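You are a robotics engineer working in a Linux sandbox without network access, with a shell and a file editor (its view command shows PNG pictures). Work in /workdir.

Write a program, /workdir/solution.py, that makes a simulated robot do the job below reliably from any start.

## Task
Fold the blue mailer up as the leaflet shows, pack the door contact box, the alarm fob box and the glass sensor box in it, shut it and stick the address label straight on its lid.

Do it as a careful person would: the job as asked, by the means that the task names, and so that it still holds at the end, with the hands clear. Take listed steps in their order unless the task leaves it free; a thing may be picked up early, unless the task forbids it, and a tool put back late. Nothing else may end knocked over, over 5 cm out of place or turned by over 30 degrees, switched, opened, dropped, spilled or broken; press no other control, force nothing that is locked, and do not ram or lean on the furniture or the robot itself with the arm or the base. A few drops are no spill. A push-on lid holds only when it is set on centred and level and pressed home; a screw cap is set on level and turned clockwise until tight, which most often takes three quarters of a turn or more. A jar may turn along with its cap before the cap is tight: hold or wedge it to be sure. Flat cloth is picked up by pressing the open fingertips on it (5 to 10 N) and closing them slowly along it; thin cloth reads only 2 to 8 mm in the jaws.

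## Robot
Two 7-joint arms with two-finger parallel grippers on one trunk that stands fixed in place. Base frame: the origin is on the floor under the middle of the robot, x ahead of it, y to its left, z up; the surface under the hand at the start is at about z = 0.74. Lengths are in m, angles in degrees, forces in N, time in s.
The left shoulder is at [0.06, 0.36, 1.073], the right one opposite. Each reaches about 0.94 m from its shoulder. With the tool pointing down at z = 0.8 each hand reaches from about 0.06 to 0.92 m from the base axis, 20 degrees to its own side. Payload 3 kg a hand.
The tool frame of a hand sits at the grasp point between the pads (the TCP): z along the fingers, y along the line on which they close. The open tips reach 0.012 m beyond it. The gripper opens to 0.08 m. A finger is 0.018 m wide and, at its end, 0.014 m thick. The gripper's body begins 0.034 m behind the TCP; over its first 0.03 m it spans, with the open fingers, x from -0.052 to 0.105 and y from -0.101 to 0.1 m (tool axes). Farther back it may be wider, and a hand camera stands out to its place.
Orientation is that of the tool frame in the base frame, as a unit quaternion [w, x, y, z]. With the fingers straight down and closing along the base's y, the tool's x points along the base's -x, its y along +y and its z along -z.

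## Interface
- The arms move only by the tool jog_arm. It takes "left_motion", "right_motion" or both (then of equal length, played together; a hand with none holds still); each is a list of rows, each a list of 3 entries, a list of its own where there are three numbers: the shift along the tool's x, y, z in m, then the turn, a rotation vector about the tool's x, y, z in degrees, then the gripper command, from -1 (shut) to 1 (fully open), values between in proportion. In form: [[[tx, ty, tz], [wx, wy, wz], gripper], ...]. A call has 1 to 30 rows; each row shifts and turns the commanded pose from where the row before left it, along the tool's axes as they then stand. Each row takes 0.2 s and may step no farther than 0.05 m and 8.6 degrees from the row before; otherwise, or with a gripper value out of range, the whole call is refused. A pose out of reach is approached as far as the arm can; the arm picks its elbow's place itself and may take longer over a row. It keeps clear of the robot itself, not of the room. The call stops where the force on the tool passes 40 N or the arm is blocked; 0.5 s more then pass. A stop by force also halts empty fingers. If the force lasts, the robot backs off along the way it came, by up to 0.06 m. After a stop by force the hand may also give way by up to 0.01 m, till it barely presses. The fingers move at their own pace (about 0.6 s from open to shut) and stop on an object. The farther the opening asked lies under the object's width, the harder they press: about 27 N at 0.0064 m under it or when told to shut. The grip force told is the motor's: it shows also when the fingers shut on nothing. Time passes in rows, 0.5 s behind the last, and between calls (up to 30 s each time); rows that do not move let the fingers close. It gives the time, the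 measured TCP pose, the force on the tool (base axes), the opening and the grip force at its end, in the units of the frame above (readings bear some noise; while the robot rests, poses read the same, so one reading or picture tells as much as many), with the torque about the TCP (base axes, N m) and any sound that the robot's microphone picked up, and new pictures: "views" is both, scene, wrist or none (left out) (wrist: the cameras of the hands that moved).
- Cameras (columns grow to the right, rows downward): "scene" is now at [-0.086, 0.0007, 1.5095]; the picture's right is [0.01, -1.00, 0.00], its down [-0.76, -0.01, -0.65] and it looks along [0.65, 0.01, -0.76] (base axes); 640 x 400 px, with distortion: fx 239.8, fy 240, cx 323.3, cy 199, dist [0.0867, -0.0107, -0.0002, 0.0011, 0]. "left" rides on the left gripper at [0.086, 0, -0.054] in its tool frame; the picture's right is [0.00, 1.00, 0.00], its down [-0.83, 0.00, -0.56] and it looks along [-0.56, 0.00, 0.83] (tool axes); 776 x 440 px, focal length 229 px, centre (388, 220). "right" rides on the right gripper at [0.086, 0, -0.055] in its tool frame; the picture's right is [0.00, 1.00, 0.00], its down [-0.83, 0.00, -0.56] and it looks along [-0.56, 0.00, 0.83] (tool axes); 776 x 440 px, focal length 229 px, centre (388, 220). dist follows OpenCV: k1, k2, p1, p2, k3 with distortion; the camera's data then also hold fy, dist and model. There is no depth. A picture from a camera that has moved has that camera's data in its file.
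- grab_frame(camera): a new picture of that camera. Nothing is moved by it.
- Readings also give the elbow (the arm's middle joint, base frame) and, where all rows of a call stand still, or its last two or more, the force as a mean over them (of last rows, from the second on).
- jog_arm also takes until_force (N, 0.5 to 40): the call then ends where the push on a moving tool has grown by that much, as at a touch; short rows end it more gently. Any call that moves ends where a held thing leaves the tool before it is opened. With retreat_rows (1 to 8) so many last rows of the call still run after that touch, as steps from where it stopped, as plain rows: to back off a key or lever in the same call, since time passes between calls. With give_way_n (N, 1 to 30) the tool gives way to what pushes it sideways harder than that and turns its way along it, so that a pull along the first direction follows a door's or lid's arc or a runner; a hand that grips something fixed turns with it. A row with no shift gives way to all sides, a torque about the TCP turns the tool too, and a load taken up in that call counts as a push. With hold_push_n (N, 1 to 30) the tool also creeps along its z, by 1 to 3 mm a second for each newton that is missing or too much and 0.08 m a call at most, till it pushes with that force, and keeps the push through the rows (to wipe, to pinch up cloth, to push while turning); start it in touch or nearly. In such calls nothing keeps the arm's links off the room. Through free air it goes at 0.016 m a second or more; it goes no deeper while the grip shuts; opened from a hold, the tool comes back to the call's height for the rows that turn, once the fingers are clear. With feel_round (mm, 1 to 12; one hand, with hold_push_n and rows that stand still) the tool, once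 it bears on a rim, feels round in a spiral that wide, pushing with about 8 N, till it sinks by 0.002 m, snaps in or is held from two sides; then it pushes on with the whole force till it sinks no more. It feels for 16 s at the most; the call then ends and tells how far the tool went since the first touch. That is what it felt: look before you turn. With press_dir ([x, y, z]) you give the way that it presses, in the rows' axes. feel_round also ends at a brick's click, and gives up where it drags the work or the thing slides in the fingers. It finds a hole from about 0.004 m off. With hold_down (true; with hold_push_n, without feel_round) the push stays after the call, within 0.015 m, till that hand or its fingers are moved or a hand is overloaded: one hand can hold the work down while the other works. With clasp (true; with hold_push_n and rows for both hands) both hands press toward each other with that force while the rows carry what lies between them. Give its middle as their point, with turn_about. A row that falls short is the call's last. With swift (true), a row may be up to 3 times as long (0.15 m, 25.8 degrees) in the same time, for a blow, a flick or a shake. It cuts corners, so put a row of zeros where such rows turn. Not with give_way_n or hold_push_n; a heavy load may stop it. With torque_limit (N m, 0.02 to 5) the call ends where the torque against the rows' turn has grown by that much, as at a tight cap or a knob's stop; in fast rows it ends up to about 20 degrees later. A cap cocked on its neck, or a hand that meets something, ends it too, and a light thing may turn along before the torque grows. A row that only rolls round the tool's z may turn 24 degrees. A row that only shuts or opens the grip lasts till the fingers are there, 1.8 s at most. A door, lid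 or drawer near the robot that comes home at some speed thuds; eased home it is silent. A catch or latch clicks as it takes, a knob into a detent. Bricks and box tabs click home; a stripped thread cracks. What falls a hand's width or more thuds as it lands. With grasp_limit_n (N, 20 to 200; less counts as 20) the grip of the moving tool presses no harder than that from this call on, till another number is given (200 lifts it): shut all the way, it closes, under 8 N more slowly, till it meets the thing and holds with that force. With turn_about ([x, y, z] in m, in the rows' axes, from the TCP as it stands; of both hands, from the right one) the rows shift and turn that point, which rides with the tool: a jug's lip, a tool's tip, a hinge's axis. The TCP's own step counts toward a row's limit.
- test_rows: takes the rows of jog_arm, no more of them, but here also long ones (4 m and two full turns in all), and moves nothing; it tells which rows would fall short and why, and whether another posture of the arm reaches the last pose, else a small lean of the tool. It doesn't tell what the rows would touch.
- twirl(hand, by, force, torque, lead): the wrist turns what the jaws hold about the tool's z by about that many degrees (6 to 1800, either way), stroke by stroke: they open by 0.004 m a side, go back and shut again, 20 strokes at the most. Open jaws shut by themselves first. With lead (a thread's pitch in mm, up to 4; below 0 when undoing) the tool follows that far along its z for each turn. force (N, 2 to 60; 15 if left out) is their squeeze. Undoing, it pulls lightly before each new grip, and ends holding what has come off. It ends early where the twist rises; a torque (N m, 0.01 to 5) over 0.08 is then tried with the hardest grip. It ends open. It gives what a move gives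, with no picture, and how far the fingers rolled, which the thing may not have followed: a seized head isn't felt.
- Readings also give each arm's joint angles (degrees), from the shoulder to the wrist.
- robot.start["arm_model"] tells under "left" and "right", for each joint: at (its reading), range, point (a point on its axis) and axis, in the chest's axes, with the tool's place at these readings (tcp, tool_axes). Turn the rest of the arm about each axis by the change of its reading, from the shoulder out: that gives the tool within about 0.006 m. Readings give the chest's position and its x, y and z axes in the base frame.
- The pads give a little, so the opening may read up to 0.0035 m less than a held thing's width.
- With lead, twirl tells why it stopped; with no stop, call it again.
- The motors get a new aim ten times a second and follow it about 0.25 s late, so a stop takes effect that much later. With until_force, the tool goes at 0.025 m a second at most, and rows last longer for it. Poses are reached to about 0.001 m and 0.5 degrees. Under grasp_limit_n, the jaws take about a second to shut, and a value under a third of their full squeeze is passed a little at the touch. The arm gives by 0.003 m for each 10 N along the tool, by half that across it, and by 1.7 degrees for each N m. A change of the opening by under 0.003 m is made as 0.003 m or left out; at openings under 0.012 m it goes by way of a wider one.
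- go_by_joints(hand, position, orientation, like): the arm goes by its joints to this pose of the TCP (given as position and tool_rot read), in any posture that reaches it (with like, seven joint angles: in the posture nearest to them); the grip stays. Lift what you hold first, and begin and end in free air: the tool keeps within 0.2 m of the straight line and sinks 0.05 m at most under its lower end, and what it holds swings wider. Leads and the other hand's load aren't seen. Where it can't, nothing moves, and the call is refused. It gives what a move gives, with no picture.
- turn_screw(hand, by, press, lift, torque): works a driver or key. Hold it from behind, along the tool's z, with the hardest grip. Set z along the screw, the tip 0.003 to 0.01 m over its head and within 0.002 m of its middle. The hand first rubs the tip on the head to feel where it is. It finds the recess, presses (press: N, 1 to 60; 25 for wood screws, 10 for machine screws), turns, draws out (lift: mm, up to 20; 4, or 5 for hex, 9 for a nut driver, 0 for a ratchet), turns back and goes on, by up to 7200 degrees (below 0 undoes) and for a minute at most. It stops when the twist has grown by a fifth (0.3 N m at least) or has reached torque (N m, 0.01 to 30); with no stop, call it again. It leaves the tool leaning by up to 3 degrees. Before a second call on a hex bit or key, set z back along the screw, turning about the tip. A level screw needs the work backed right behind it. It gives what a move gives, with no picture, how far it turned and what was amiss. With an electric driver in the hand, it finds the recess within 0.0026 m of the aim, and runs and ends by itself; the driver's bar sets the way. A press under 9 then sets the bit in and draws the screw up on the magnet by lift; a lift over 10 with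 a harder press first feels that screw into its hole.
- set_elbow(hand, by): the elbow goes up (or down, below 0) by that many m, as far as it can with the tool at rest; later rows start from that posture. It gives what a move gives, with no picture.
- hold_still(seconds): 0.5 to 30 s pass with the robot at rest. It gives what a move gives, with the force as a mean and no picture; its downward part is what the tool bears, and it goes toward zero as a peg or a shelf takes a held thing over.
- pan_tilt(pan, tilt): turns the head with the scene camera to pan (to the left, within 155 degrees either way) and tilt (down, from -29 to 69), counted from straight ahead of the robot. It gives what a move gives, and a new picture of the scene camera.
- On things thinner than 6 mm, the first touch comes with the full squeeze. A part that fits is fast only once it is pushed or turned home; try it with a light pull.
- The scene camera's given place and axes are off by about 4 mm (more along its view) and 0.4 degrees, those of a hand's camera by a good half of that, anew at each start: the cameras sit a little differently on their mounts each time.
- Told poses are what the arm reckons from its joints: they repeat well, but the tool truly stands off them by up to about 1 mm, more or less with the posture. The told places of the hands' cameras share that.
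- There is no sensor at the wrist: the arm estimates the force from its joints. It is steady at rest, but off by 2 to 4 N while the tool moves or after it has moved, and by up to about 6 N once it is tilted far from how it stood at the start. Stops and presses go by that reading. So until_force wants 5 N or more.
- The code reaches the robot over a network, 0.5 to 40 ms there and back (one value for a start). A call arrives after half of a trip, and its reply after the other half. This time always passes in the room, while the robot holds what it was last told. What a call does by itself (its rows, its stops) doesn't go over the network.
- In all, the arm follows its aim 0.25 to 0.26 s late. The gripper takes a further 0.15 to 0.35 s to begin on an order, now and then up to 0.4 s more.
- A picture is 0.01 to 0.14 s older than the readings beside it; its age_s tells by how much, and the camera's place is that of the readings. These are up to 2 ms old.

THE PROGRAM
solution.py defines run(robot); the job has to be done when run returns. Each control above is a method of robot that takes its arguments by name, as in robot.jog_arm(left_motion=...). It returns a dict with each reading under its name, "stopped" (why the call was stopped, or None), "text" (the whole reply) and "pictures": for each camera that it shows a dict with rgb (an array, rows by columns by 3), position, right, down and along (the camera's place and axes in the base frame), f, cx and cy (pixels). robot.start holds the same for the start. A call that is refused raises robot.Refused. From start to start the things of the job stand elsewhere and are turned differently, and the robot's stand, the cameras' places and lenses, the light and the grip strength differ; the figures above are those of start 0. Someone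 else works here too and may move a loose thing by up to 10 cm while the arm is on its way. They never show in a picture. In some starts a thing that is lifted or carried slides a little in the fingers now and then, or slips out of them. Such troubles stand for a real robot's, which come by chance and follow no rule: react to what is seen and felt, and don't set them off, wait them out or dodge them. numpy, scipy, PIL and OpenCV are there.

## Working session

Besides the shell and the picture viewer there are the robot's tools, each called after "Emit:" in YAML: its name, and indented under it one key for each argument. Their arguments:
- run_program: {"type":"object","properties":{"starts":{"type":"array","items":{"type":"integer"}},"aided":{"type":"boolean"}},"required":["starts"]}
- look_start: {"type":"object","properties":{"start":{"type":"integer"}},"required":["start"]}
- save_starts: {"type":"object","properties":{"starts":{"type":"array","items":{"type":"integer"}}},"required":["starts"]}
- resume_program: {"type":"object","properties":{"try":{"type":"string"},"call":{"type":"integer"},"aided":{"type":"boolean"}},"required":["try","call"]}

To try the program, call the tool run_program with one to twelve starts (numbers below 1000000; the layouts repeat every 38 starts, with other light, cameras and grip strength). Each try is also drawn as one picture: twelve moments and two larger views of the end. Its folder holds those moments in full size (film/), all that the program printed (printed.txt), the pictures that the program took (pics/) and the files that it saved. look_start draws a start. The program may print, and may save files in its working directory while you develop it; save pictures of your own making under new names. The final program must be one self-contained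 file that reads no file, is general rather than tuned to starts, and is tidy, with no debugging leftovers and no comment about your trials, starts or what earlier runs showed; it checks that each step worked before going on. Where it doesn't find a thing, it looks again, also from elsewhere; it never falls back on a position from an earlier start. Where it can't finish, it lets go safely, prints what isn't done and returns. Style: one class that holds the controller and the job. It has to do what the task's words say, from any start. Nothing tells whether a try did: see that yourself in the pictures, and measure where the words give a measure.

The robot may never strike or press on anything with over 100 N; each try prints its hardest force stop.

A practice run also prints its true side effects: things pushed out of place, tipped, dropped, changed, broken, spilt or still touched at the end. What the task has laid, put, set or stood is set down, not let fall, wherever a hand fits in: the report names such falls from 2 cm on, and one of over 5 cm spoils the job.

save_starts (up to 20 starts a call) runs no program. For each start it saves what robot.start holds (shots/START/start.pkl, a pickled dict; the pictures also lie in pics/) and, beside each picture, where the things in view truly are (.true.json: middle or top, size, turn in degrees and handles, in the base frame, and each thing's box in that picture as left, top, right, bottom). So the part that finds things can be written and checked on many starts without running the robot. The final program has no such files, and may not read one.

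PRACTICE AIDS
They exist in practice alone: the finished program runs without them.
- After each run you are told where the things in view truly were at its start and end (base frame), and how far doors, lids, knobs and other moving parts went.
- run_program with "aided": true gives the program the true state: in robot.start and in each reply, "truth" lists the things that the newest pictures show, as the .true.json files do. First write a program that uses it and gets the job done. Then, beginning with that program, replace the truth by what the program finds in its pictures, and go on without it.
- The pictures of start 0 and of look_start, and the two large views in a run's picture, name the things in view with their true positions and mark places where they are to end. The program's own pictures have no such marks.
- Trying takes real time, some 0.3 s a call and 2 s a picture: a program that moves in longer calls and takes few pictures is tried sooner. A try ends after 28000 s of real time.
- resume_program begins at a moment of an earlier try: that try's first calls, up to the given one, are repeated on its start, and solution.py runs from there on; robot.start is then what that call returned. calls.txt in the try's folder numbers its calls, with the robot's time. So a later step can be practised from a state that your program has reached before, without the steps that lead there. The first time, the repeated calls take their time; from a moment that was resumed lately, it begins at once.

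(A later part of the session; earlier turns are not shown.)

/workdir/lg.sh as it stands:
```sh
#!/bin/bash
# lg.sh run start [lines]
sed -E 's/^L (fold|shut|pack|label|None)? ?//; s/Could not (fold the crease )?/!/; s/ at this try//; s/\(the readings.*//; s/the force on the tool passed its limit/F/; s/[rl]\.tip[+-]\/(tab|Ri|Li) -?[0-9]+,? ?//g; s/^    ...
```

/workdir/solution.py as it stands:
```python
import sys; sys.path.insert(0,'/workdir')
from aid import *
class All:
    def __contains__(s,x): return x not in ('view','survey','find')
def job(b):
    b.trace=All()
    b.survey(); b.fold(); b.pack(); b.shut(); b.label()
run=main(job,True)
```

Emit:
run_program:
  starts: [1038,1046,1059,1047,1050,1043,1052,1037]
  aided: true

```text
start 1038: the program ran to its end; ended at 1179 s after 495 calls; force stops 2, the hardest at 40 N; side effects: none; picture: runs/077_start1038/film.png
truly, at the start (base frame, m): blue mailer middle [0.468, -0.073, 0.741], turned -90.0 degrees; door contact box middle [0.514, 0.309, 0.753], turned 4.0 degrees; blue mailer inside top [0.472, -0.073, 0.743], turned -90.0 degrees; alarm fob box middle [0.505, 0.387, 0.752], turned 7.0 degrees; glass sensor box middle [0.496, 0.464, 0.753], turned 10.0 degrees; address label middle [0.395, -0.405, 0.815], turned -70.0 degrees; blue mailer right back ear middle [0.561, -0.19, 0.741], turned to 0.0 degrees (shut 90.0, open 0.0); blue mailer right lid wing middle [0.655, -0.182, 0.741], turned to 0.0 degrees (shut 90.0, open 0.0); blue mailer back wall middle [0.563, -0.074, 0.741], turned to -0.0 degrees (shut 90.0, open 0.0); blue mailer lid middle [0.656, -0.074, 0.741], turned to -0.0 degrees (shut 90.0, open 0.0); blue mailer right outer wall middle [0.468, -0.202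, 0.741], turned to -0.0 degrees (shut 90.0, open 0.0); blue mailer right wall top middle [0.468, -0.241, 0.741], turned to 0.0 degrees (shut 90.0, open 0.0); yellow pick tray middle [0.505, 0.387, 0.746], turned 7.0 degrees; blue mailer right inner wall middle [0.467, -0.28, 0.741], turned to 0.0 degrees (shut 90.0, open 0.0); blue mailer left inner wall middle [0.469, 0.133, 0.741], turned to 0.0 degrees (shut 90.0, open 0.0); blue mailer tuck flap middle [0.745, -0.074, 0.741], turned to -0.0 degrees (shut 90.0, open 0.0)
truly, at the end (base frame, m): address label middle [0.395, -0.405, 0.815], turned -70.0 degrees; blue mailer left wall top middle [0.463, 0.174, 0.813], turned to 79.6 degrees (shut 90.0, open 0.0); blue mailer right wall top middle [0.464, -0.007, 0.813], turned to 79.1 degrees (shut 90.0, open 0.0); blue mailer left lid wing middle [0.464, 0.166, 0.784], turned to 89.2 degrees (shut 90.0, open 0.0); blue mailer right lid wing middle [0.465, 0.001, 0.784], turned to 89.2 degrees (shut 90.0, open 0.0); blue mailer left outer wall middle [0.463, 0.177, 0.777], turned to 89.7 degrees (shut 90.0, open 0.0); blue mailer left inner wall middle [0.463, 0.17, 0.779], turned to 99.7 degrees (shut 90.0, open 0.0); blue mailer right outer wall middle [0.464, -0.01, 0.777], turned to 89.7 degrees (shut 90.0, open 0.0); blue mailer right inner wall middle [0.464, -0.003, 0.779], turned to 100.2 degrees (shut 90.0, open 0.0); blue mailer lid middle [0.464, 0.083, 0.811], turned to 90.7 degrees (shut 90.0, open 0.0); blue mailer back wall middle [0.522, 0.083, 0.777], turned to 91.0 degrees (shut 90.0, open 0.0); blue mailer front wall middle [0.404, 0.083, 0.777], turned to 89.3 degrees (shut 90.0, open 0.0); yellow pick tray middle [0.505, 0.387, 0.746], turned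 7.0 degrees; label feeder middle [0.43, -0.391, 0.777], turned -70.0 degrees
truly, parts that move: blue mailer right back ear turns from 90 (shut) to 0 (open) degrees: 0 at the start, -25.7 to 152.3 on the way, 89.5 at the end; blue mailer right lid wing turns from 90 (shut) to 0 (open) degrees: 0 at the start, 0 to 156.3 on the way, 89.2 at the end; blue mailer back wall turns from 90 (shut) to 0 (open) degrees: -0 at the start, -0 to 91 on the way, 91 at the end; blue mailer lid turns from 90 (shut) to 0 (open) degrees: -0 at the start, -66.8 to 90.7 on the way, 90.7 at the end; blue mailer right outer wall turns from 90 (shut) to 0 (open) degrees: -0 at the start, -3.9 to 90.4 on the way, 89.7 at the end; blue mailer right wall top turns from 90 (shut) to 0 (open) degrees: 0 at the start, -0.2 to 91.6 on the way, 79.1 at the end; blue mailer right inner wall turns from 90 (shut) to 0 (open) degrees: 0 at the start, 0 to 135.7 on the way, 100.2 at the end; blue mailer left inner wall turns from 90 (shut) to 0 (open) degrees: 0 at the start, 0 to 125.5 on the way, 99.7 at the end

start 1046: the program ran to its end; ended at 1137 s after 481 calls; force stops 0; side effects: none; picture: runs/077_start1046/film.png
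truly, at the start (base frame, m): blue mailer middle [0.535, 0.03, 0.741], turned -110.0 degrees; door contact box middle [0.527, 0.359, 0.753], turned 14.0 degrees; blue mailer inside top [0.539, 0.029, 0.743], turned -110.0 degrees; alarm fob box middle [0.504, 0.434, 0.752], turned 17.0 degrees; glass sensor box middle [0.481, 0.508, 0.753], turned 20.0 degrees; address label middle [0.562, -0.26, 0.815], turned -107.0 degrees; blue mailer right outer wall middle [0.492, -0.091, 0.741], turned to -0.0 degrees (shut 90.0, open 0.0); yellow pick tray middle [0.504, 0.434, 0.746], turned 17.0 degrees; blue mailer right back ear middle [0.584, -0.111, 0.741], turned to 0.0 degrees (shut 90.0, open 0.0); blue mailer back wall middle [0.625, -0.002, 0.741], turned to -0.0 degrees (shut 90.0, open 0.0); blue mailer right wall top middle [0.479, -0.128, 0.741], turned to 0.0 degrees (shut 90.0, open 0.0); blue mailer right front ear middle [0.408, -0.048, 0.741], turned to -0.0 degrees (shut 90.0, open 0.0); blue mailer front wall middle [0.447, 0.062, 0.741], turned to 0.0 degrees (shut 90.0, open 0.0); blue mailer right inner wall middle [0.466, -0.164, 0.741], turned to 0.0 degrees (shut 90.0, open 0.0); blue mailer right lid wing middle [0.675, -0.135, 0.741], turned to 0.0 degrees (shut 90.0, open 0.0); blue mailer left front ear middle [0.487, 0.171, 0.741], turned to -0.0 degrees (shut 90.0, open 0.0)
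truly, at the end (base frame, m): address label middle [0.529, -0.251, 0.782], turned -107.0 degrees; blue mailer right wall top middle [0.445, 0.007, 0.813], turned to 79.0 degrees (shut 90.0, open 0.0); blue mailer left wall top middle [0.447, 0.187, 0.813], turned to 78.2 degrees (shut 90.0, open 0.0); blue mailer right lid wing middle [0.446, 0.015, 0.784], turned to 89.2 degrees (shut 90.0, open 0.0); blue mailer left lid wing middle [0.448, 0.18, 0.784], turned to 89.2 degrees (shut 90.0, open 0.0); blue mailer right outer wall middle [0.445, 0.004, 0.777], turned to 89.7 degrees (shut 90.0, open 0.0); blue mailer right inner wall middle [0.445, 0.011, 0.779], turned to 100.3 degrees (shut 90.0, open 0.0); blue mailer left inner wall middle [0.447, 0.184, 0.779], turned to 101.1 degrees (shut 90.0, open 0.0); blue mailer left outer wall middle [0.447, 0.191, 0.777], turned to 89.7 degrees (shut 90.0, open 0.0); blue mailer lid middle [0.446, 0.097, 0.811], turned to 90.5 degrees (shut 90.0, open 0.0); blue mailer back wall middle [0.504, 0.097, 0.777], turned to 91.0 degrees (shut 90.0, open 0.0); blue mailer front wall middle [0.387, 0.098, 0.777], turned to 89.3 degrees (shut 90.0, open 0.0); yellow pick tray middle [0.504, 0.434, 0.746], turned 17.0 degrees; label feeder middle [0.598, -0.271, 0.777], turned -107.0 degrees
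truly, parts that move: blue mailer right outer wall turns from 90 (shut) to 0 (open) degrees: -0 at the start, -2.9 to 90.4 on the way, 89.7 at the end; blue mailer right back ear turns from 90 (shut) to 0 (open) degrees: 0 at the start, -24.4 to 153.3 on the way, 89.5 at the end; blue mailer back wall turns from 90 (shut) to 0 (open) degrees: -0 at the start, -0 to 91 on the way, 91 at the end; blue mailer right wall top turns from 90 (shut) to 0 (open) degrees: 0 at the start, -0.7 to 92.1 on the way, 79 at the end; blue mailer right front ear turns from 90 (shut) to 0 (open) degrees: -0 at the start, -33.1 to 153.3 on the way, 89.5 at the end; blue mailer front wall turns from 90 (shut) to 0 (open) degrees: 0 at the start, 0 to 148.5 on the way, 89.3 at the end; blue mailer right inner wall turns from 90 (shut) to 0 (open) degrees: 0 at the start, -0.5 to 130.1 on the way, 100.3 at the end; blue mailer right lid wing turns from 90 (shut) to 0 (open) degrees: 0 at the start, 0 to 157.3 on the way, 89.2 at the end

start 1059: the program ran to its end; ended at 1253 s after 506 calls; force stops 4, the hardest at 40 N; side effects: none; picture: runs/077_start1059/film.png
truly, at the start (base frame, m): blue mailer middle [0.545, 0.042, 0.741], turned -57.0 degrees; door contact box middle [0.686, 0.409, 0.753], turned 75.0 degrees; blue mailer inside top [0.548, 0.044, 0.743], turned -57.0 degrees; alarm fob box middle [0.61, 0.425, 0.752], turned 78.0 degrees; glass sensor box middle [0.534, 0.441, 0.753], turned 81.0 degrees; address label middle [0.618, -0.263, 0.815], turned -104.0 degrees; blue mailer right front ear middle [0.53, -0.107, 0.741], turned to -0.0 degrees (shut 90.0, open 0.0); blue mailer right outer wall middle [0.615, -0.067, 0.741], turned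 to -0.0 degrees (shut 90.0, open 0.0); blue mailer right wall top middle [0.636, -0.099, 0.741], turned to 0.0 degrees (shut 90.0, open 0.0); blue mailer front wall middle [0.465, -0.01, 0.741], turned to 0.0 degrees (shut 90.0, open 0.0); blue mailer right inner wall middle [0.657, -0.131, 0.741], turned to 0.0 degrees (shut 90.0, open 0.0); label feeder middle [0.655, -0.272, 0.777], turned -104.0 degrees; blue mailer right back ear middle [0.686, -0.006, 0.741], turned to 0.0 degrees (shut 90.0, open 0.0); blue mailer back wall middle [0.624, 0.093, 0.741], turned to -0.0 degrees (shut 90.0, open 0.0); yellow pick tray middle [0.61, 0.425, 0.746], turned 78.0 degrees; blue mailer left front ear middle [0.403, 0.089, 0.741], turned to -0.0 degrees (shut 90.0, open 0.0)
truly, at the end (base frame, m): address label middle [0.482, 0.09, 0.812], turned -92.0 degrees; blue mailer left wall top middle [0.469, 0.184, 0.813], turned to 79.2 degrees (shut 90.0, open 0.0); blue mailer right wall top middle [0.468, 0.004, 0.813], turned to 78.9 degrees (shut 90.0, open 0.0); blue mailer left lid wing middle [0.47, 0.177, 0.784], turned to 89.2 degrees (shut 90.0, open 0.0); blue mailer right lid wing middle [0.469, 0.012, 0.784], turned to 89.2 degrees (shut 90.0, open 0.0); blue mailer left outer wall middle [0.469, 0.188, 0.777], turned to 89.7 degrees (shut 90.0, open 0.0); blue mailer left inner wall middle [0.469, 0.181, 0.779], turned to 100.2 degrees (shut 90.0, open 0.0); blue mailer right outer wall middle [0.468, 0.001, 0.777], turned to 89.7 degrees (shut 90.0, open 0.0); blue mailer right inner wall middle [0.468, 0.008, 0.779], turned to 100.4 degrees (shut 90.0, open 0.0); blue mailer lid middle [0.469, 0.094, 0.81], turned to 91.5 degrees (shut 90.0, open 0.0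); blue mailer back wall middle [0.527, 0.094, 0.777], turned to 90.8 degrees (shut 90.0, open 0.0); blue mailer front wall middle [0.409, 0.095, 0.777], turned to 89.4 degrees (shut 90.0, open 0.0); yellow pick tray middle [0.612, 0.425, 0.746], turned 78.0 degrees; label feeder middle [0.655, -0.272, 0.777], turned -104.0 degrees
truly, parts that move: blue mailer right front ear turns from 90 (shut) to 0 (open) degrees: -0 at the start, -27.9 to 152.3 on the way, 89.5 at the end; blue mailer right outer wall turns from 90 (shut) to 0 (open) degrees: -0 at the start, -3.1 to 90.4 on the way, 89.7 at the end; blue mailer right wall top turns from 90 (shut) to 0 (open) degrees: 0 at the start, -0.1 to 90.9 on the way, 78.9 at the end; blue mailer front wall turns from 90 (shut) to 0 (open) degrees: 0 at the start, 0 to 147.1 on the way, 89.4 at the end; blue mailer right inner wall turns from 90 (shut) to 0 (open) degrees: 0 at the start, 0 to 139.4 on the way, 100.4 at the end; blue mailer right back ear turns from 90 (shut) to 0 (open) degrees: 0 at the start, -27.8 to 154.6 on the way, 89.5 at the end; blue mailer back wall turns from 90 (shut) to 0 (open) degrees: -0 at the start, -0 to 91.1 on the way, 90.8 at the end; blue mailer left front ear turns from 90 (shut) to 0 (open) degrees: -0 at the start, -27.9 to 164.5 on the way, 89.7 at the end

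start 1047: the program ran to its end; ended at 1192 s after 504 calls; force stops 1, the hardest at 40 N; side effects: none; picture: runs/077_start1047/film.png
truly, at the start (base frame, m): blue mailer middle [0.37, -0.011, 0.741], turned -80.0 degrees; door contact box middle [0.486, 0.494, 0.753], turned 133.0 degrees; blue mailer inside top [0.374, -0.01, 0.743], turned -80.0 degrees; alarm fob box middle [0.432, 0.438, 0.752], turned 136.0 degrees; glass sensor box middle [0.379, 0.381, 0.753], turned 140.0 degrees; address label middle [0.465, -0.321, 0.815], turned -116.0 degrees; yellow pick tray middle [0.432, 0.438, 0.746], turned 136.0 degrees; blue mailer right back ear middle [0.483, -0.109, 0.741], turned to 0.0 degrees (shut 90.0, open 0.0); blue mailer back wall middle [0.463, 0.006, 0.741], turned to -0.0 degrees (shut 90.0, open 0.0); blue mailer right lid wing middle [0.574, -0.084, 0.741], turned to 0.0 degrees (shut 90.0, open 0.0); blue mailer lid middle [0.555, 0.023, 0.741], turned to -0.0 degrees (shut 90.0, open 0.0); blue mailer right outer wall middle [0.393, -0.138, 0.741], turned to -0.0 degrees (shut 90.0, open 0.0); blue mailer right wall top middle [0.4, -0.176, 0.741], turned to 0.0 degrees (shut 90.0, open 0.0); blue mailer right inner wall middle [0.407, -0.214, 0.741], turned to 0.0 degrees (shut 90.0, open 0.0); blue mailer left back ear middle [0.441, 0.12, 0.741], turned to 0.0 degrees (shut 90.0, open 0.0); blue mailer tuck flap middle [0.642, 0.039, 0.741], turned to -0.0 degrees (shut 90.0, open 0.0)
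truly, at the end (base frame, m): address label middle [0.47, 0.137, 0.812], turned -91.0 degrees; blue mailer left wall top middle [0.468, 0.228, 0.813], turned to 82.1 degrees (shut 90.0, open 0.0); blue mailer right wall top middle [0.47, 0.048, 0.813], turned to 79.6 degrees (shut 90.0, open 0.0); blue mailer left lid wing middle [0.47, 0.22, 0.784], turned to 89.2 degrees (shut 90.0, open 0.0); blue mailer right lid wing middle [0.471, 0.056, 0.784], turned to 89.2 degrees (shut 90.0, open 0.0); blue mailer left outer wall middle [0.468, 0.231, 0.777], turned to 89.7 degrees (shut 90.0, open 0.0); blue mailer right outer wall middle [0.47, 0.044, 0.777], turned to 89.7 degrees (shut 90.0, open 0.0); blue mailer left inner wall middle [0.468, 0.224, 0.778], turned to 97.3 degrees (shut 90.0, open 0.0); blue mailer right inner wall middle [0.47, 0.052, 0.779], turned to 99.7 degrees (shut 90.0, open 0.0); blue mailer lid middle [0.47, 0.138, 0.81], turned to 91.5 degrees (shut 90.0, open 0.0); blue mailer back wall middle [0.528, 0.138, 0.777], turned to 90.8 degrees (shut 90.0, open 0.0); blue mailer front wall middle [0.41, 0.137, 0.777], turned to 89.4 degrees (shut 90.0, open 0.0); yellow pick tray middle [0.432, 0.438, 0.746], turned 136.0 degrees; label feeder middle [0.499, -0.337, 0.777], turned -116.0 degrees
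truly, parts that move: blue mailer right back ear turns from 90 (shut) to 0 (open) degrees: 0 at the start, -30.8 to 153 on the way, 89.5 at the end; blue mailer back wall turns from 90 (shut) to 0 (open) degrees: -0 at the start, -0 to 91.1 on the way, 90.8 at the end; blue mailer right lid wing turns from 90 (shut) to 0 (open) degrees: 0 at the start, 0 to 155.6 on the way, 89.2 at the end; blue mailer lid turns from 90 (shut) to 0 (open) degrees: -0 at the start, -68.1 to 91.5 on the way, 91.5 at the end; blue mailer right outer wall turns from 90 (shut) to 0 (open) degrees: -0 at the start, -2.9 to 90.4 on the way, 89.7 at the end; blue mailer right wall top turns from 90 (shut) to 0 (open) degrees: 0 at the start, -0.2 to 91.6 on the way, 79.6 at the end; blue mailer right inner wall turns from 90 (shut) to 0 (open) degrees: 0 at the start, 0 to 131.6 on the way, 99.7 at the end; blue mailer left back ear turns from 90 (shut) to 0 (open) degrees: 0 at the start, -30.8 to 159.7 on the way, 89.5 at the end

start 1050: the program ran to its end; ended at 1181 s after 486 calls; force stops 1, the hardest at 43 N; side effects: none; picture: runs/077_start1050/film.png
truly, at the start (base frame, m): blue mailer middle [0.391, 0.045, 0.741], turned -113.0 degrees; door contact box middle [0.44, 0.562, 0.753], turned -155.0 degrees; blue mailer inside top [0.395, 0.043, 0.743], turned -113.0 degrees; alarm fob box middle [0.477, 0.494, 0.752], turned -152.0 degrees; glass sensor box middle [0.514, 0.425, 0.753], turned -148.0 degrees; address label middle [0.465, -0.282, 0.815], turned -75.0 degrees; yellow pick tray middle [0.477, 0.494, 0.746], turned -152.0 degrees; blue mailer back wall middle [0.478, 0.008, 0.741], turned to -0.0 degrees (shut 90.0, open 0.0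); blue mailer lid middle [0.564, -0.027, 0.741], turned to -0.0 degrees (shut 90.0, open 0.0); blue mailer left lid wing middle [0.606, 0.073, 0.741], turned to 0.0 degrees (shut 90.0, open 0.0); blue mailer left back ear middle [0.521, 0.116, 0.741], turned to 0.0 degrees (shut 90.0, open 0.0); blue mailer right lid wing middle [0.522, -0.128, 0.741], turned to 0.0 degrees (shut 90.0, open 0.0); blue mailer tuck flap middle [0.646, -0.062, 0.741], turned to -0.0 degrees (shut 90.0, open 0.0); blue mailer right back ear middle [0.432, -0.099, 0.741], turned to 0.0 degrees (shut 90.0, open 0.0); blue mailer left outer wall middle [0.44, 0.164, 0.741], turned to -0.0 degrees (shut 90.0, open 0.0); blue mailer left inner wall middle [0.47, 0.235, 0.741], turned to 0.0 degrees (shut 90.0, open 0.0)
truly, at the end (base frame, m): address label middle [0.462, 0.182, 0.813], turned -91.0 degrees; blue mailer right wall top middle [0.462, 0.094, 0.813], turned to 79.0 degrees (shut 90.0, open 0.0); blue mailer left wall top middle [0.461, 0.274, 0.813], turned to 79.1 degrees (shut 90.0, open 0.0); blue mailer left lid wing middle [0.462, 0.267, 0.784], turned to 89.2 degrees (shut 90.0, open 0.0); blue mailer right lid wing middle [0.463, 0.102, 0.784], turned to 89.2 degrees (shut 90.0, open 0.0); blue mailer right outer wall middle [0.462, 0.091, 0.777], turned to 89.7 degrees (shut 90.0, open 0.0); blue mailer left outer wall middle [0.461, 0.278, 0.777], turned to 89.7 degrees (shut 90.0, open 0.0); blue mailer right inner wall middle [0.462, 0.098, 0.779], turned to 100.3 degrees (shut 90.0, open 0.0); blue mailer left inner wall middle [0.461, 0.271, 0.779], turned to 100.3 degrees (shut 90.0, open 0.0); blue mailer lid middle [0.462, 0.184, 0.81], turned to 91.5 degrees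 (shut 90.0, open 0.0); blue mailer back wall middle [0.52, 0.185, 0.777], turned to 90.8 degrees (shut 90.0, open 0.0); blue mailer front wall middle [0.402, 0.184, 0.777], turned to 89.4 degrees (shut 90.0, open 0.0); yellow pick tray middle [0.477, 0.494, 0.746], turned -152.0 degrees; label feeder middle [0.501, -0.273, 0.777], turned -75.0 degrees
truly, parts that move: blue mailer back wall turns from 90 (shut) to 0 (open) degrees: -0 at the start, -0 to 91.1 on the way, 90.8 at the end; blue mailer lid turns from 90 (shut) to 0 (open) degrees: -0 at the start, -67.5 to 91.5 on the way, 91.5 at the end; blue mailer left lid wing turns from 90 (shut) to 0 (open) degrees: 0 at the start, -26.7 to 158.1 on the way, 89.2 at the end; blue mailer left back ear turns from 90 (shut) to 0 (open) degrees: 0 at the start, -31.4 to 160.1 on the way, 89.5 at the end; blue mailer right lid wing turns from 90 (shut) to 0 (open) degrees: 0 at the start, 0 to 156.4 on the way, 89.2 at the end; blue mailer tuck flap turns from 90 (shut) to 0 (open) degrees: -0 at the start, -0 to 121.3 on the way, 88.1 at the end; blue mailer right back ear turns from 90 (shut) to 0 (open) degrees: 0 at the start, -31.4 to 154.6 on the way, 89.5 at the end; blue mailer left outer wall turns from 90 (shut) to 0 (open) degrees: -0 at the start, -0.1 to 90.5 on the way, 89.7 at the end

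start 1043: the program ran to its end; ended at 1135 s after 453 calls; force stops 1, the hardest at 40 N; side effects: none; picture: runs/077_start1043/film.png
truly, at the start (base frame, m): blue mailer middle [0.597, -0.14, 0.741], turned -111.0 degrees; door contact box middle [0.644, 0.242, 0.753], turned 43.0 degrees; blue mailer inside top [0.601, -0.141, 0.743], turned -111.0 degrees; alarm fob box middle [0.587, 0.296, 0.752], turned 46.0 degrees; glass sensor box middle [0.531, 0.35, 0.753], turned 49.0 degrees; address label middle [0.647, -0.49, 0.815], turned -83.0 degrees; yellow pick tray middle [0.587, 0.296, 0.746], turned 46.0 degrees; blue mailer right outer wall middle [0.551, -0.26, 0.741], turned to -0.0 degrees (shut 90.0, open 0.0); blue mailer right front ear middle [0.468, -0.215, 0.741], turned to -0.0 degrees (shut 90.0, open 0.0); blue mailer right wall top middle [0.537, -0.297, 0.741], turned to 0.0 degrees (shut 90.0, open 0.0); blue mailer front wall middle [0.509, -0.106, 0.741], turned to 0.0 degrees (shut 90.0, open 0.0); blue mailer right inner wall middle [0.523, -0.332, 0.741], turned to 0.0 degrees (shut 90.0, open 0.0); blue mailer right back ear middle [0.642, -0.282, 0.741], turned to 0.0 degrees (shut 90.0, open 0.0); blue mailer left inner wall middle [0.672, 0.052, 0.741], turned to 0.0 degrees (shut 90.0, open 0.0); blue mailer back wall middle [0.686, -0.174, 0.741], turned to -0.0 degrees (shut 90.0, open 0.0); blue mailer left wall top middle [0.658, 0.017, 0.741], turned to 0.0 degrees (shut 90.0, open 0.0)
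truly, at the end (base frame, m): address label middle [0.476, -0.017, 0.813], turned -91.0 degrees; blue mailer right wall top middle [0.459, -0.107, 0.813], turned to 79.3 degrees (shut 90.0, open 0.0); blue mailer left wall top middle [0.46, 0.073, 0.813], turned to 79.2 degrees (shut 90.0, open 0.0); blue mailer right lid wing middle [0.461, -0.1, 0.784], turned to 89.2 degrees (shut 90.0, open 0.0); blue mailer left lid wing middle [0.461, 0.065, 0.784], turned to 89.2 degrees (shut 90.0, open 0.0); blue mailer right outer wall middle [0.459, -0.111, 0.777], turned to 89.7 degrees (shut 90.0, open 0.0); blue mailer right inner wall middle [0.459, -0.104, 0.779], turned to 100.0 degrees (shut 90.0, open 0.0); blue mailer left outer wall middle [0.46, 0.076, 0.777], turned to 89.7 degrees (shut 90.0, open 0.0); blue mailer left inner wall middle [0.46, 0.069, 0.779], turned to 100.2 degrees (shut 90.0, open 0.0); blue mailer lid middle [0.46, -0.017, 0.81], turned to 91.5 degrees (shut 90.0, open 0.0); blue mailer back wall middle [0.518, -0.017, 0.777], turned to 90.8 degrees (shut 90.0, open 0.0); blue mailer front wall middle [0.4, -0.017, 0.777], turned to 89.4 degrees (shut 90.0, open 0.0); yellow pick tray middle [0.59, 0.294, 0.746], turned 46.0 degrees
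truly, parts that move: blue mailer right outer wall turns from 90 (shut) to 0 (open) degrees: -0 at the start, -1.8 to 90.4 on the way, 89.7 at the end; blue mailer right front ear turns from 90 (shut) to 0 (open) degrees: -0 at the start, -27.9 to 154.1 on the way, 89.5 at the end; blue mailer right wall top turns from 90 (shut) to 0 (open) degrees: 0 at the start, -0.2 to 91.5 on the way, 79.3 at the end; blue mailer front wall turns from 90 (shut) to 0 (open) degrees: 0 at the start, 0 to 146.9 on the way, 89.4 at the end; blue mailer right inner wall turns from 90 (shut) to 0 (open) degrees: 0 at the start, 0 to 131.7 on the way, 100 at the end; blue mailer right back ear turns from 90 (shut) to 0 (open) degrees: 0 at the start, -23.8 to 151.4 on the way, 89.5 at the end; blue mailer left inner wall turns from 90 (shut) to 0 (open) degrees: 0 at the start, 0 to 126.1 on the way, 100.2 at the end; blue mailer back wall turns from 90 (shut) to 0 (open) degrees: -0 at the start, -0 to 91.1 on the way, 90.8 at the end

start 1052: the program ran to its end; ended at 936 s after 375 calls; force stops 5, the hardest at 42 N; side effects: none; picture: runs/077_start1052/film.png
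truly, at the start (base frame, m): blue mailer middle [0.452, 0.01, 0.741], turned -133.0 degrees; door contact box middle [0.549, 0.334, 0.753], turned 68.0 degrees; blue mailer inside top [0.454, 0.007, 0.743], turned -133.0 degrees; alarm fob box middle [0.475, 0.359, 0.752], turned 71.0 degrees; glass sensor box middle [0.401, 0.383, 0.753], turned 75.0 degrees; address label middle [0.515, -0.412, 0.815], turned -66.0 degrees; yellow pick tray middle [0.475, 0.359, 0.746], turned 71.0 degrees; blue mailer back wall middle [0.521, -0.055, 0.741], turned to -0.0 degrees (shut 90.0, open 0.0); blue mailer right back ear middle [0.44, -0.139, 0.741], turned to 0.0 degrees (shut 90.0, open 0.0); blue mailer right outer wall middle [0.363, -0.084, 0.741], turned to -0.0 degrees (shut 90.0, open 0.0); blue mailer lid middle [0.588, -0.118, 0.741], turned to -0.0 degrees (shut 90.0, open 0.0); blue mailer left back ear middle [0.599, 0.031, 0.741], turned to 0.0 degrees (shut 90.0, open 0.0); blue mailer right lid wing middle [0.514, -0.197, 0.741], turned to 0.0 degrees (shut 90.0, open 0.0); blue mailer right wall top middle [0.337, -0.112, 0.741], turned to 0.0 degrees (shut 90.0, open 0.0); blue mailer front wall middle [0.383, 0.074, 0.741], turned to 0.0 degrees (shut 90.0, open 0.0); blue mailer left outer wall middle [0.54, 0.104, 0.741], turned to -0.0 degrees (shut 90.0, open 0.0)
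truly, at the end (base frame, m): blue mailer middle [0.473, 0.075, 0.741], turned -87.0 degrees; door contact box middle [0.549, 0.334, 0.753], turned 68.0 degrees; blue mailer inside top [0.477, 0.075, 0.743], turned -87.0 degrees; alarm fob box middle [0.475, 0.359, 0.752], turned 71.0 degrees; glass sensor box middle [0.401, 0.383, 0.753], turned 75.0 degrees; address label middle [0.515, -0.412, 0.815], turned -66.0 degrees; blue mailer right lid wing middle [0.564, -0.029, 0.865], turned to 0.1 degrees (shut 90.0, open 0.0); blue mailer left lid wing middle [0.553, 0.188, 0.864], turned to -3.8 degrees (shut 90.0, open 0.0); blue mailer tuck flap middle [0.594, 0.081, 0.946], turned to 0.3 degrees (shut 90.0, open 0.0); blue mailer right inner wall middle [0.479, -0.028, 0.812], turned to 67.1 degrees (shut 90.0, open 0.0); blue mailer left wall top middle [0.468, 0.165, 0.813], turned to 78.3 degrees (shut 90.0, open 0.0); blue mailer right wall top middle [0.481, -0.063, 0.8], turned to 48.5 degrees (shut 90.0, open 0.0); blue mailer lid middle [0.558, 0.079, 0.865], turned to -23.0 degrees (shut 90.0, open 0.0); blue mailer left outer wall middle [0.468, 0.168, 0.777], turned to 89.7 degrees (shut 90.0, open 0.0); blue mailer left inner wall middle [0.468, 0.161, 0.779], turned to 101.0 degrees (shut 90.0, open 0.0); blue mailer right back ear middle [0.512, -0.015, 0.776], turned to 85.6 degrees (shut 90.0, open 0.0)
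truly, parts that move: blue mailer back wall turns from 90 (shut) to 0 (open) degrees: -0 at the start, -0 to 88.5 on the way, 88.5 at the end; blue mailer right back ear turns from 90 (shut) to 0 (open) degrees: 0 at the start, -27.8 to 152.7 on the way, 85.6 at the end; blue mailer right outer wall turns from 90 (shut) to 0 (open) degrees: -0 at the start, -2.3 to 90.4 on the way, 88.7 at the end; blue mailer lid turns from 90 (shut) to 0 (open) degrees: -0 at the start, -61.9 to 5.4 on the way, -23 at the end; blue mailer left back ear turns from 90 (shut) to 0 (open) degrees: 0 at the start, -27.8 to 157.2 on the way, 89.5 at the end; blue mailer right lid wing turns from 90 (shut) to 0 (open) degrees: 0 at the start, 0 to 0.3 on the way, 0.1 at the end; blue mailer right wall top turns from 90 (shut) to 0 (open) degrees: 0 at the start, -0.2 to 92.3 on the way, 48.5 at the end; blue mailer front wall turns from 90 (shut) to 0 (open) degrees: 0 at the start, 0 to 147.2 on the way, 89.8 at the end

start 1037: the program ran to its end; ended at 762 s after 297 calls; force stops 4, the hardest at 40 N; side effects: none; picture: runs/077_start1037/film.png
truly, at the start (base frame, m): blue mailer middle [0.558, -0.083, 0.741], turned -122.0 degrees; door contact box middle [0.723, 0.266, 0.753], turned 3.0 degrees; blue mailer inside top [0.561, -0.085, 0.743], turned -122.0 degrees; alarm fob box middle [0.714, 0.343, 0.752], turned 7.0 degrees; glass sensor box middle [0.705, 0.421, 0.753], turned 10.0 degrees; address label middle [0.581, -0.433, 0.815], turned -87.0 degrees; blue mailer right outer wall middle [0.49, -0.192, 0.741], turned to -0.0 degrees (shut 90.0, open 0.0); blue mailer front wall middle [0.478, -0.033, 0.741], turned to 0.0 degrees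 (shut 90.0, open 0.0); blue mailer right front ear middle [0.417, -0.132, 0.741], turned to -0.0 degrees (shut 90.0, open 0.0); blue mailer right wall top middle [0.469, -0.225, 0.741], turned to -0.0 degrees (shut 90.0, open 0.0); blue mailer right back ear middle [0.575, -0.231, 0.741], turned to 0.0 degrees (shut 90.0, open 0.0); blue mailer back wall middle [0.638, -0.133, 0.741], turned to -0.0 degrees (shut 90.0, open 0.0); blue mailer right inner wall middle [0.449, -0.257, 0.741], turned to 0.0 degrees (shut 90.0, open 0.0); blue mailer left front ear middle [0.54, 0.065, 0.741], turned to -0.0 degrees (shut 90.0, open 0.0); blue mailer left outer wall middle [0.626, 0.027, 0.741], turned to -0.0 degrees (shut 90.0, open 0.0); yellow pick tray middle [0.714, 0.343, 0.746], turned 7.0 degrees
truly, at the end (base frame, m): blue mailer middle [0.513, 0.088, 0.741], turned -88.0 degrees; door contact box middle [0.723, 0.266, 0.753], turned 3.0 degrees; blue mailer inside top [0.517, 0.088, 0.743], turned -88.0 degrees; alarm fob box middle [0.714, 0.343, 0.752], turned 7.0 degrees; glass sensor box middle [0.705, 0.421, 0.753], turned 10.0 degrees; address label middle [0.581, -0.433, 0.815], turned -87.0 degrees; blue mailer right lid wing middle [0.596, -0.018, 0.867], turned to 0.1 degrees (shut 90.0, open 0.0); blue mailer left lid wing middle [0.592, 0.199, 0.866], turned to -3.7 degrees (shut 90.0, open 0.0); blue mailer tuck flap middle [0.623, 0.091, 0.951], turned to 0.1 degrees (shut 90.0, open 0.0); blue mailer right inner wall middle [0.516, -0.014, 0.812], turned to 66.6 degrees (shut 90.0, open 0.0); blue mailer left wall top middle [0.511, 0.178, 0.813], turned to 79.4 degrees (shut 90.0, open 0.0); blue mailer right wall top middle [0.518, -0.049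, 0.8], turned to 48.9 degrees (shut 90.0, open 0.0); blue mailer lid middle [0.593, 0.09, 0.867], turned to -18.2 degrees (shut 90.0, open 0.0); blue mailer left outer wall middle [0.511, 0.181, 0.777], turned to 89.7 degrees (shut 90.0, open 0.0); blue mailer left inner wall middle [0.511, 0.174, 0.779], turned to 99.9 degrees (shut 90.0, open 0.0); blue mailer right front ear middle [0.484, -0.004, 0.776], turned to 87.8 degrees (shut 90.0, open 0.0)
truly, parts that move: blue mailer right outer wall turns from 90 (shut) to 0 (open) degrees: -0 at the start, -3.4 to 90.4 on the way, 84.7 at the end; blue mailer front wall turns from 90 (shut) to 0 (open) degrees: 0 at the start, 0 to 147.1 on the way, 90 at the end; blue mailer right front ear turns from 90 (shut) to 0 (open) degrees: -0 at the start, -27.9 to 155.4 on the way, 87.8 at the end; blue mailer right wall top turns from 90 (shut) to 0 (open) degrees: -0 at the start, -0.2 to 91 on the way, 48.9 at the end; blue mailer right back ear turns from 90 (shut) to 0 (open) degrees: 0 at the start, -27.8 to 152 on the way, 85.8 at the end; blue mailer back wall turns from 90 (shut) to 0 (open) degrees: -0 at the start, -0 to 88.7 on the way, 88.7 at the end; blue mailer right inner wall turns from 90 (shut) to 0 (open) degrees: 0 at the start, 0 to 132.2 on the way, 66.6 at the end; blue mailer left front ear turns from 90 (shut) to 0 (open) degrees: -0 at the start, -27.9 to 160.2 on the way, 89.5 at the end
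```

```bash
cd /workdir; cp sol_076.py solution.py; for s in 1038 1046 1059 1047 1050 1043 1052 1037; do echo "== $s"; ./lg.sh 077 $s 2000 | grep -B2 -A0 '^!\|TROUBLE' | grep -v '^--' | cut -c1-190; done
```

```text
== 1038
roll_side:970 c240 [Rb90 Ro90 Ri118 Rf90] M[0.2 0.7 -1] r[73.5 0.7 46.1] f[1 0 4] w43 l[-91.2 -24.9 74.1] f[-3 1 11] w33
roll_side:970 c241 [Ri130] M[3.2 0.7 0] r[74.4 0.6 44.4] f[3 1 0] w34 l[-92.2 -24.6 75.7] f[-1 1 6] w33
!outer+: stopped in row 2 (left hand): F at 40 N 
roll_side:970 c257 [Rb88 Ro75 Rt3 Ri83 Rf88] M[-0.4 0 0.2] r[89 0.4 73.5] f[1 1 1] w61 l[-91.3 -24 73.9] f[-2 -2 13] w33
roll_side:970 c258 [Rb90 Ro90 Rt23 Ri136 Rf90] M[3.6 0 0.2] r[80.8 1.1 38.4] f[2 1 -1] w20 l[-93.2 -23.8 75.1] f[-3 -1 3] w33
!outer+: stopped in row 17 (left hand): F at 40 N 
> 455 [('arrive', 1212)] right hand out of reach, approached as far as the arm can: row 5 (row 5: the arm would meet the robot's body; 
arrive:1212 c455 [B91] M[-0.3 -0.6 -0.2] r[0.4 81.2 206.1] f[0 1 1] w80 l[-572.5 280.8 298.9] f[-1 1 1] w78
!stick the label on: stopped in row 5 (right hand): the arm was blocked (arm near the robot's body); the commanded pose is now the measured one
> 467 [('take_label', 1216)] right hand out of reach, approached as far as the arm can: row 1 (row 1: joint 4, 6 at its end (1 is at the sh
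take_label:1216 c467 [] M[-0.4 -1 -0.3] r[3.7 -27.6 165] f[-1 2 2] w67 l[-567.5 288.9 297.8] f[-1 1 1] w78
!stick the label on: a pose is out of reach
> 479 [('take_label', 1216)] right hand out of reach, approached as far as the arm can: row 1 (row 1: joint 4, 6 at its end (1 is at the sh
take_label:1216 c479 [] M[-0.4 -1.1 -0.3] r[3.2 -28.2 164.5] f[1 1 1] w67 l[-568.1 289 298.1] f[-1 0 0] w78
!stick the label on: a pose is out of reach
> 489 [('arrive', 1212)] right hand out of reach, approached as far as the arm can: row 5 (row 5: the arm would meet the robot's body; 
arrive:1212 c489 [] M[-0.4 -1 -0.3] r[0.8 81.2 207.2] f[0 1 2] w79 l[-572 282 298.7] f[0 0 1] w78
!stick the label on: stopped in row 5 (right hand): the arm was blocked (arm near the robot's body); the commanded pose is now the measured one
park:550 c492 [] M[-0.4 -1 -0.3] r[-294.5 179.7 299.4] f[-1 -2 1] w79 l[-571.5 282.8 297.9] f[0 1 1] w78
c495 0.94 e[-0.2 -0.9 -0.1] Lw95/89
TROUBLE could not stick the label on [106, 7, 1189, 728]
== 1046
pin:563 c65 [] M[-2.9 -1.8 -0.6] l[111.3 174.7 97.1] f[-1 0 -2] w3 r[-223.9 1.1 85.8] f[1 -1 0] w50
pin:564 c66 [] M[-2.9 -1.8 -0.6] l[111.3 174.7 97.1] f[0 0 -2] w3 r[-224 0.5 26.7] f[2 1 0] w50
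!back: a finger has met something
pick:1063 c317 [] M[-1.4 0.6 0.2] l[0 -6.2 30.9] f[0 0 2] w65 r[-471 -185 298.5] f[0 1 -2] w79
pick:1064 c318 [] M[-1.4 0.6 0.2] l[-0.2 -6 21.3] f[0 0 0] w65 r[-470.9 -185 298.5] f[1 0 -2] w79
!pack the alarm fob box: a finger has met something
park:550 c436 [] M[1.1 0.4 -0.3] l[149.8 0.7 299.6] f[0 1 -3] w78 r[-149.7 -0.5 298.9] f[-1 -1 -2] w80
c436 0.85 e[-0.9 0.3 -0.4] L90/90 T90/89 Rw96/89 Lw95/89
!stick the label on: the label is not in sight
park:550 c445 [] M[-0.9 0.3 -0.4] r[149.7 -0.1 299] f[3 2 0] w80 l[-147.6 0.8 299.4] f[0 0 -1] w78
c447 0.94 e[-0.8 -1.1 -0.7] Rw96/89 Lw95/89
!stick the label on: the label is not in sight
park:550 c456 [] M[-0.8 -1.1 -0.7] r[149.4 0.8 299.1] f[3 3 0] w80 l[-147.8 1.5 299.4] f[0 0 -1] w78
c458 0.91 e[-1.2 -0.3 -0.7] Rw96/89 Lw95/89
!stick the label on: the label is not in sight
park:550 c467 [] M[-1.2 -0.3 -0.7] r[151.1 0.7 298.4] f[1 0 0] w80 l[-147.3 0.9 299.4] f[-1 -2 -1] w78
c469 0.88 e[-1.3 -0.4 -0.8] Rw96/89 Lw95/89
!stick the label on: the label is not in sight
park:550 c478 [] M[-1.3 -0.4 -0.8] r[150.2 0.5 300.4] f[1 -1 -2] w80 l[-147.3 0.6 299.4] f[0 0 -2] w78
c481 0.90 e[-1.4 -0.2 -0.6] Rw96/89 Lw95/89
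TROUBLE could not stick the label on [106, 7, 1189, 728]
== 1059
pin:566 c58 [] M[-0.1 0.4 -0.1] l[101.2 206.9 33.8] f[0 1 0] w3 r[-19.5 4.4 8.8] f[1 0 3] w0
pin:567 c59 [] M[-0.1 0.4 -0.1] l[101.2 206.9 33.7] f[0 1 0] w3 r[-19.5 3.7 5.5] f[1 0 2] w0
!back: stopped in row 3 (right hand): F at 40 N 
roll_side:969 c238 [Ri90] M[-0.1 0.8 -0.1] r[131.1 -0.1 72] f[2 1 4] w0 l[-90.8 -23.1 74.1] f[-2 3 12] w32
roll_side:970 c239 [Rf90 Ro90 Rt8 Ri106 Rb90] M[2.9 0.8 -0.1] r[70.5 -0 55.1] f[0 1 1] w46 l[-91.9 -22.8 76.2] f[0 0 1] w32
!outer+: stopped in row 29 (left hand): F at 40 N 
roll_side:970 c255 [Rf89 Ro85 Rt3 Ri68 Rb89] M[1.1 1 -0.1] r[89 -0.3 73.8] f[1 1 1] w61 l[-90.4 -23.2 75.6] f[-2 0 12] w33
roll_side:970 c256 [Ro90 Rt13 Ri139] M[4.1 1 -0.1] r[78.5 -0.2 39] f[2 2 0] w25 l[-91 -23.1 76.8] f[-3 0 6] w33
!outer+: stopped in row 16 (left hand): F at 40 N 
pick:1068 c352 [] M[1.1 1.5 -0.4] l[1.2 -5.5 94.6] f[1 0 -2] w35 r[8.3 500.2 299.4] f[1 -1 2] w78
pick:1068 c353 [] M[1.1 1.5 -0.4] l[-0.4 -6.4 110.3] f[1 -1 1] w0 r[8.4 500.1 299.3] f[1 -1 2] w78
!pack the glass sensor box: the glass sensor box is not in the hand
pin:566 c412 [] M[2.2 1.2 0.7] l[149.5 -0.9 299] f[2 1 1] w78 r[-33.7 -25.8 72.6] f[1 0 2] w54
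pin:567 c413 [] M[2.2 1.1 -0.3] l[149.5 -1 299] f[2 1 1] w78 r[-33.7 -24.9 71.7] f[0 2 2] w51
!wing-: stopped in row 4 (right hand): F at 40 N 
c504 0.68 e[2.4 1.6 -0.1] L97/92 T90/88 Lw95/89
c506 0.66 e[1.7 1.4 -0.2] L98/92 Lw95/89
TROUBLE the label does not lie straight on the lid [106, 7, 1197]
== 1047
roll_side:969 c277 [] M[0 0.9 -0.9] r[130.4 -0.6 73.1] f[2 -1 0] w0 l[-90.7 -24 74.8] f[0 2 13] w32
roll_side:970 c278 [Rb90 Ro89 Ri111 Rf90] M[3 -0.1 -0.9] r[71.4 0.9 53.3] f[0 0 2] w43 l[-92 -23.7 76.5] f[1 -1 7] w32
!outer+: stopped in row 30 (left hand): F at 40 N 
== 1050
roll_side:970 c222 [Rb90 Ro90 Rf90 Ri114] M[0.2 2.2 -0.8] r[74.1 -0.3 46] f[1 -1 4] w43 l[-91 -25.1 74.1] f[2 1 14] w32
roll_side:970 c223 [Rt30 Ri133] M[4.1 0.1 0.2] r[81.4 1.2 36.3] f[3 0 2] w18 l[-92 -24.2 76.2] f[1 1 6] w32
!outer+: stopped in row 5 (left hand): F at 43 N 
pick:1068 c332 [] M[-0.6 1.5 -0.2] l[1.4 -6.8 91.9] f[0 -1 -2] w30 r[-396.2 -301.5 298.6] f[0 1 1] w79
pick:1068 c333 [] M[-0.6 1.5 -0.2] l[0 -5.8 110.4] f[-1 2 -1] w0 r[-396.3 -301.4 298.6] f[0 1 2] w79
!pack the glass sensor box: the glass sensor box is not in the hand
== 1043
pin:566 c58 [] M[-1.4 -3.1 -0.2] l[101 207.3 35.4] f[0 -1 4] w3 r[-19.6 4.5 8.1] f[0 0 -3] w0
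pin:567 c59 [] M[-1.4 -3.1 -0.2] l[101.2 207.1 35.4] f[1 0 1] w3 r[-19.8 4.7 5.9] f[1 -1 0] w0
!back: stopped in row 2 (right hand): F at 40 N 
== 1052
swing:850 c63 [B40 L2 Lw43] M[1.3 -0.2 0.5] l[111 152.9 118.1] f[-1 3 -4] w3 r[-19.5 4.7 5.2] f[-6 -5 27] w0
swing:850 c64 [B45 L5 Lw38] M[0.2 2.7 0.5] l[112.3 135.6 130.1] f[-3 -1 -5] w3 r[-19.8 5.8 6.8] f[-2 0 7] w0
!back: stopped in row 8 (right hand): F at 40 N 
roll_side:970 c265 [Rb90 Ro90 Ri117 Rf90] M[-0.1 0.9 -0.9] r[73.1 0.4 46.8] f[1 1 1] w44 l[-90.8 -26.6 74.3] f[-2 -2 13] w32
roll_side:970 c266 [Rt8 Ri134] M[1.9 -0.1 -0.9] r[77.2 0.9 44.1] f[1 0 -2] w31 l[-91.5 -26.5 76.1] f[1 0 0] w32
!outer+: stopped in row 3 (left hand): F at 40 N 
latch:991 c301 [Rt73 Ri84] M[-1.1 0.7 -0.3] r[83.6 -0.3 30.1] f[0 0 -1] w32 l[-91.2 -23.8 74.1] f[1 -1 13] w32
latch:992 c302 [Ro90 Rt69 Ri111] M[0.9 0.7 -0.3] r[88.9 -0.7 30.5] f[2 2 -1] w10 l[-91.8 -23.8 75.3] f[0 -1 4] w32
!outer+: stopped in row 4 (left hand): F at 42 N 
latch:991 c347 [Rt72 Ri85] M[-0.1 -0.7 -0.8] r[83.1 -0.2 30.1] f[-1 0 -1] w33 l[-91.2 -23.5 74.3] f[0 1 13] w32
latch:992 c348 [Rt69 Ri103] M[0.9 -0.7 -0.8] r[86.2 -0.3 30.4] f[2 0 0] w15 l[-91.8 -23 75] f[1 -1 2] w32
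!outer+: stopped in row 3 (left hand): F at 40 N 
roll_side:970 c365 [Rb88 Ro73 Rf88] M[-0.2 0.8 0.2] r[88.7 -0.1 73.3] f[2 0 -3] w61 l[-91.4 -24 73.8] f[0 -2 13] w32
roll_side:970 c366 [Rb90 Ro90 Rt70 Ri101] M[3.7 -0.4 0.2] r[82.7 0.9 36.3] f[3 1 -2] w16 l[-93 -23.9 76.2] f[0 -1 4] w32
!outer+: stopped in row 17 (left hand): F at 40 N 
park:550 c373 [] M[-0.3 -1.2 0.2] r[149.8 0.1 299.3] f[-1 -1 -1] w78 l[-149.5 -0.8 298.6] f[1 2 -3] w78
c375 0.93 e[1 1.2 0.3] F88/90 B88/88 Ro52/89 Rt45/48 Ri99/67 Rf90/87 Rb90/86
TROUBLE could not fold the crease outer+ [106, 7, 807, 739, 728]
== 1037
latch:991 c235 [Ro88 Rt78 Ri78] M[0.3 -0.6 -0.7] r[81.8 0.5 30] f[1 0 4] w33 l[-91.5 -23.7 74.1] f[-3 0 12] w31
latch:992 c236 [Ro90 Rt69 Ri111] M[3.3 -1.6 0.3] r[86.7 0.3 31] f[5 -1 5] w9 l[-92.6 -23.5 75.6] f[-2 1 3] w31
!outer+: stopped in row 4 (left hand): F at 40 N 
roll_side:970 c252 [Ro74 Rb88] M[-2.6 0.3 0.4] r[89.1 0.1 73.2] f[4 2 -1] w61 l[-90.7 -23.6 73.4] f[-3 -3 13] w32
roll_side:970 c253 [Ro88 Rf89 Rt54 Ri72] M[0.4 -0.7 0.4] r[73.5 -0.4 50.6] f[2 0 1] w45 l[-92.2 -22.9 74.9] f[-3 -1 2] w31
!outer+: stopped in row 12 (left hand): F at 40 N 
roll_side:970 c270 [Ro75 Rb88] M[-2.9 0.8 -0.2] r[89.6 -0.3 73.2] f[4 -1 -3] w60 l[-90.5 -23.7 73.6] f[-1 -2 10] w32
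roll_side:970 c271 [Ro90 Rf90 Rt59 Rb90 Ri83] M[1.1 -0.2 -0.2] r[77.2 -0 44.3] f[3 1 1] w33 l[-91.2 -23.3 74.7] f[-2 -2 8] w32
!outer+: stopped in row 15 (left hand): F at 40 N 
roll_side:970 c287 [Ro74 Rb88] M[-2.3 0.2 0] r[89.1 0.6 73.1] f[5 1 -4] w61 l[-91 -23.1 73.5] f[-1 -4 11] w33
roll_side:970 c288 [Ro89 Rf90 Rt59 Ri82] M[0.7 -0.8 0] r[76.4 0.5 44.8] f[3 1 -2] w35 l[-92.3 -22.5 75.2] f[-2 -1 4] w33
!outer+: stopped in row 14 (left hand): F at 40 N 
park:550 c295 [] M[-0.4 -1.8 -1] r[149.8 0.2 299.4] f[3 0 -1] w78 l[-150.1 0.4 299.1] f[-2 1 -1] w78
c297 0.85 e[-1.5 1.1 0.1] F88/90 B88/89 Ro51/85 Rt69/49 Ri99/67 Rf90/88 Rb90/86
TROUBLE could not fold the crease outer+ [106, 7, 807, 739, 728]
```

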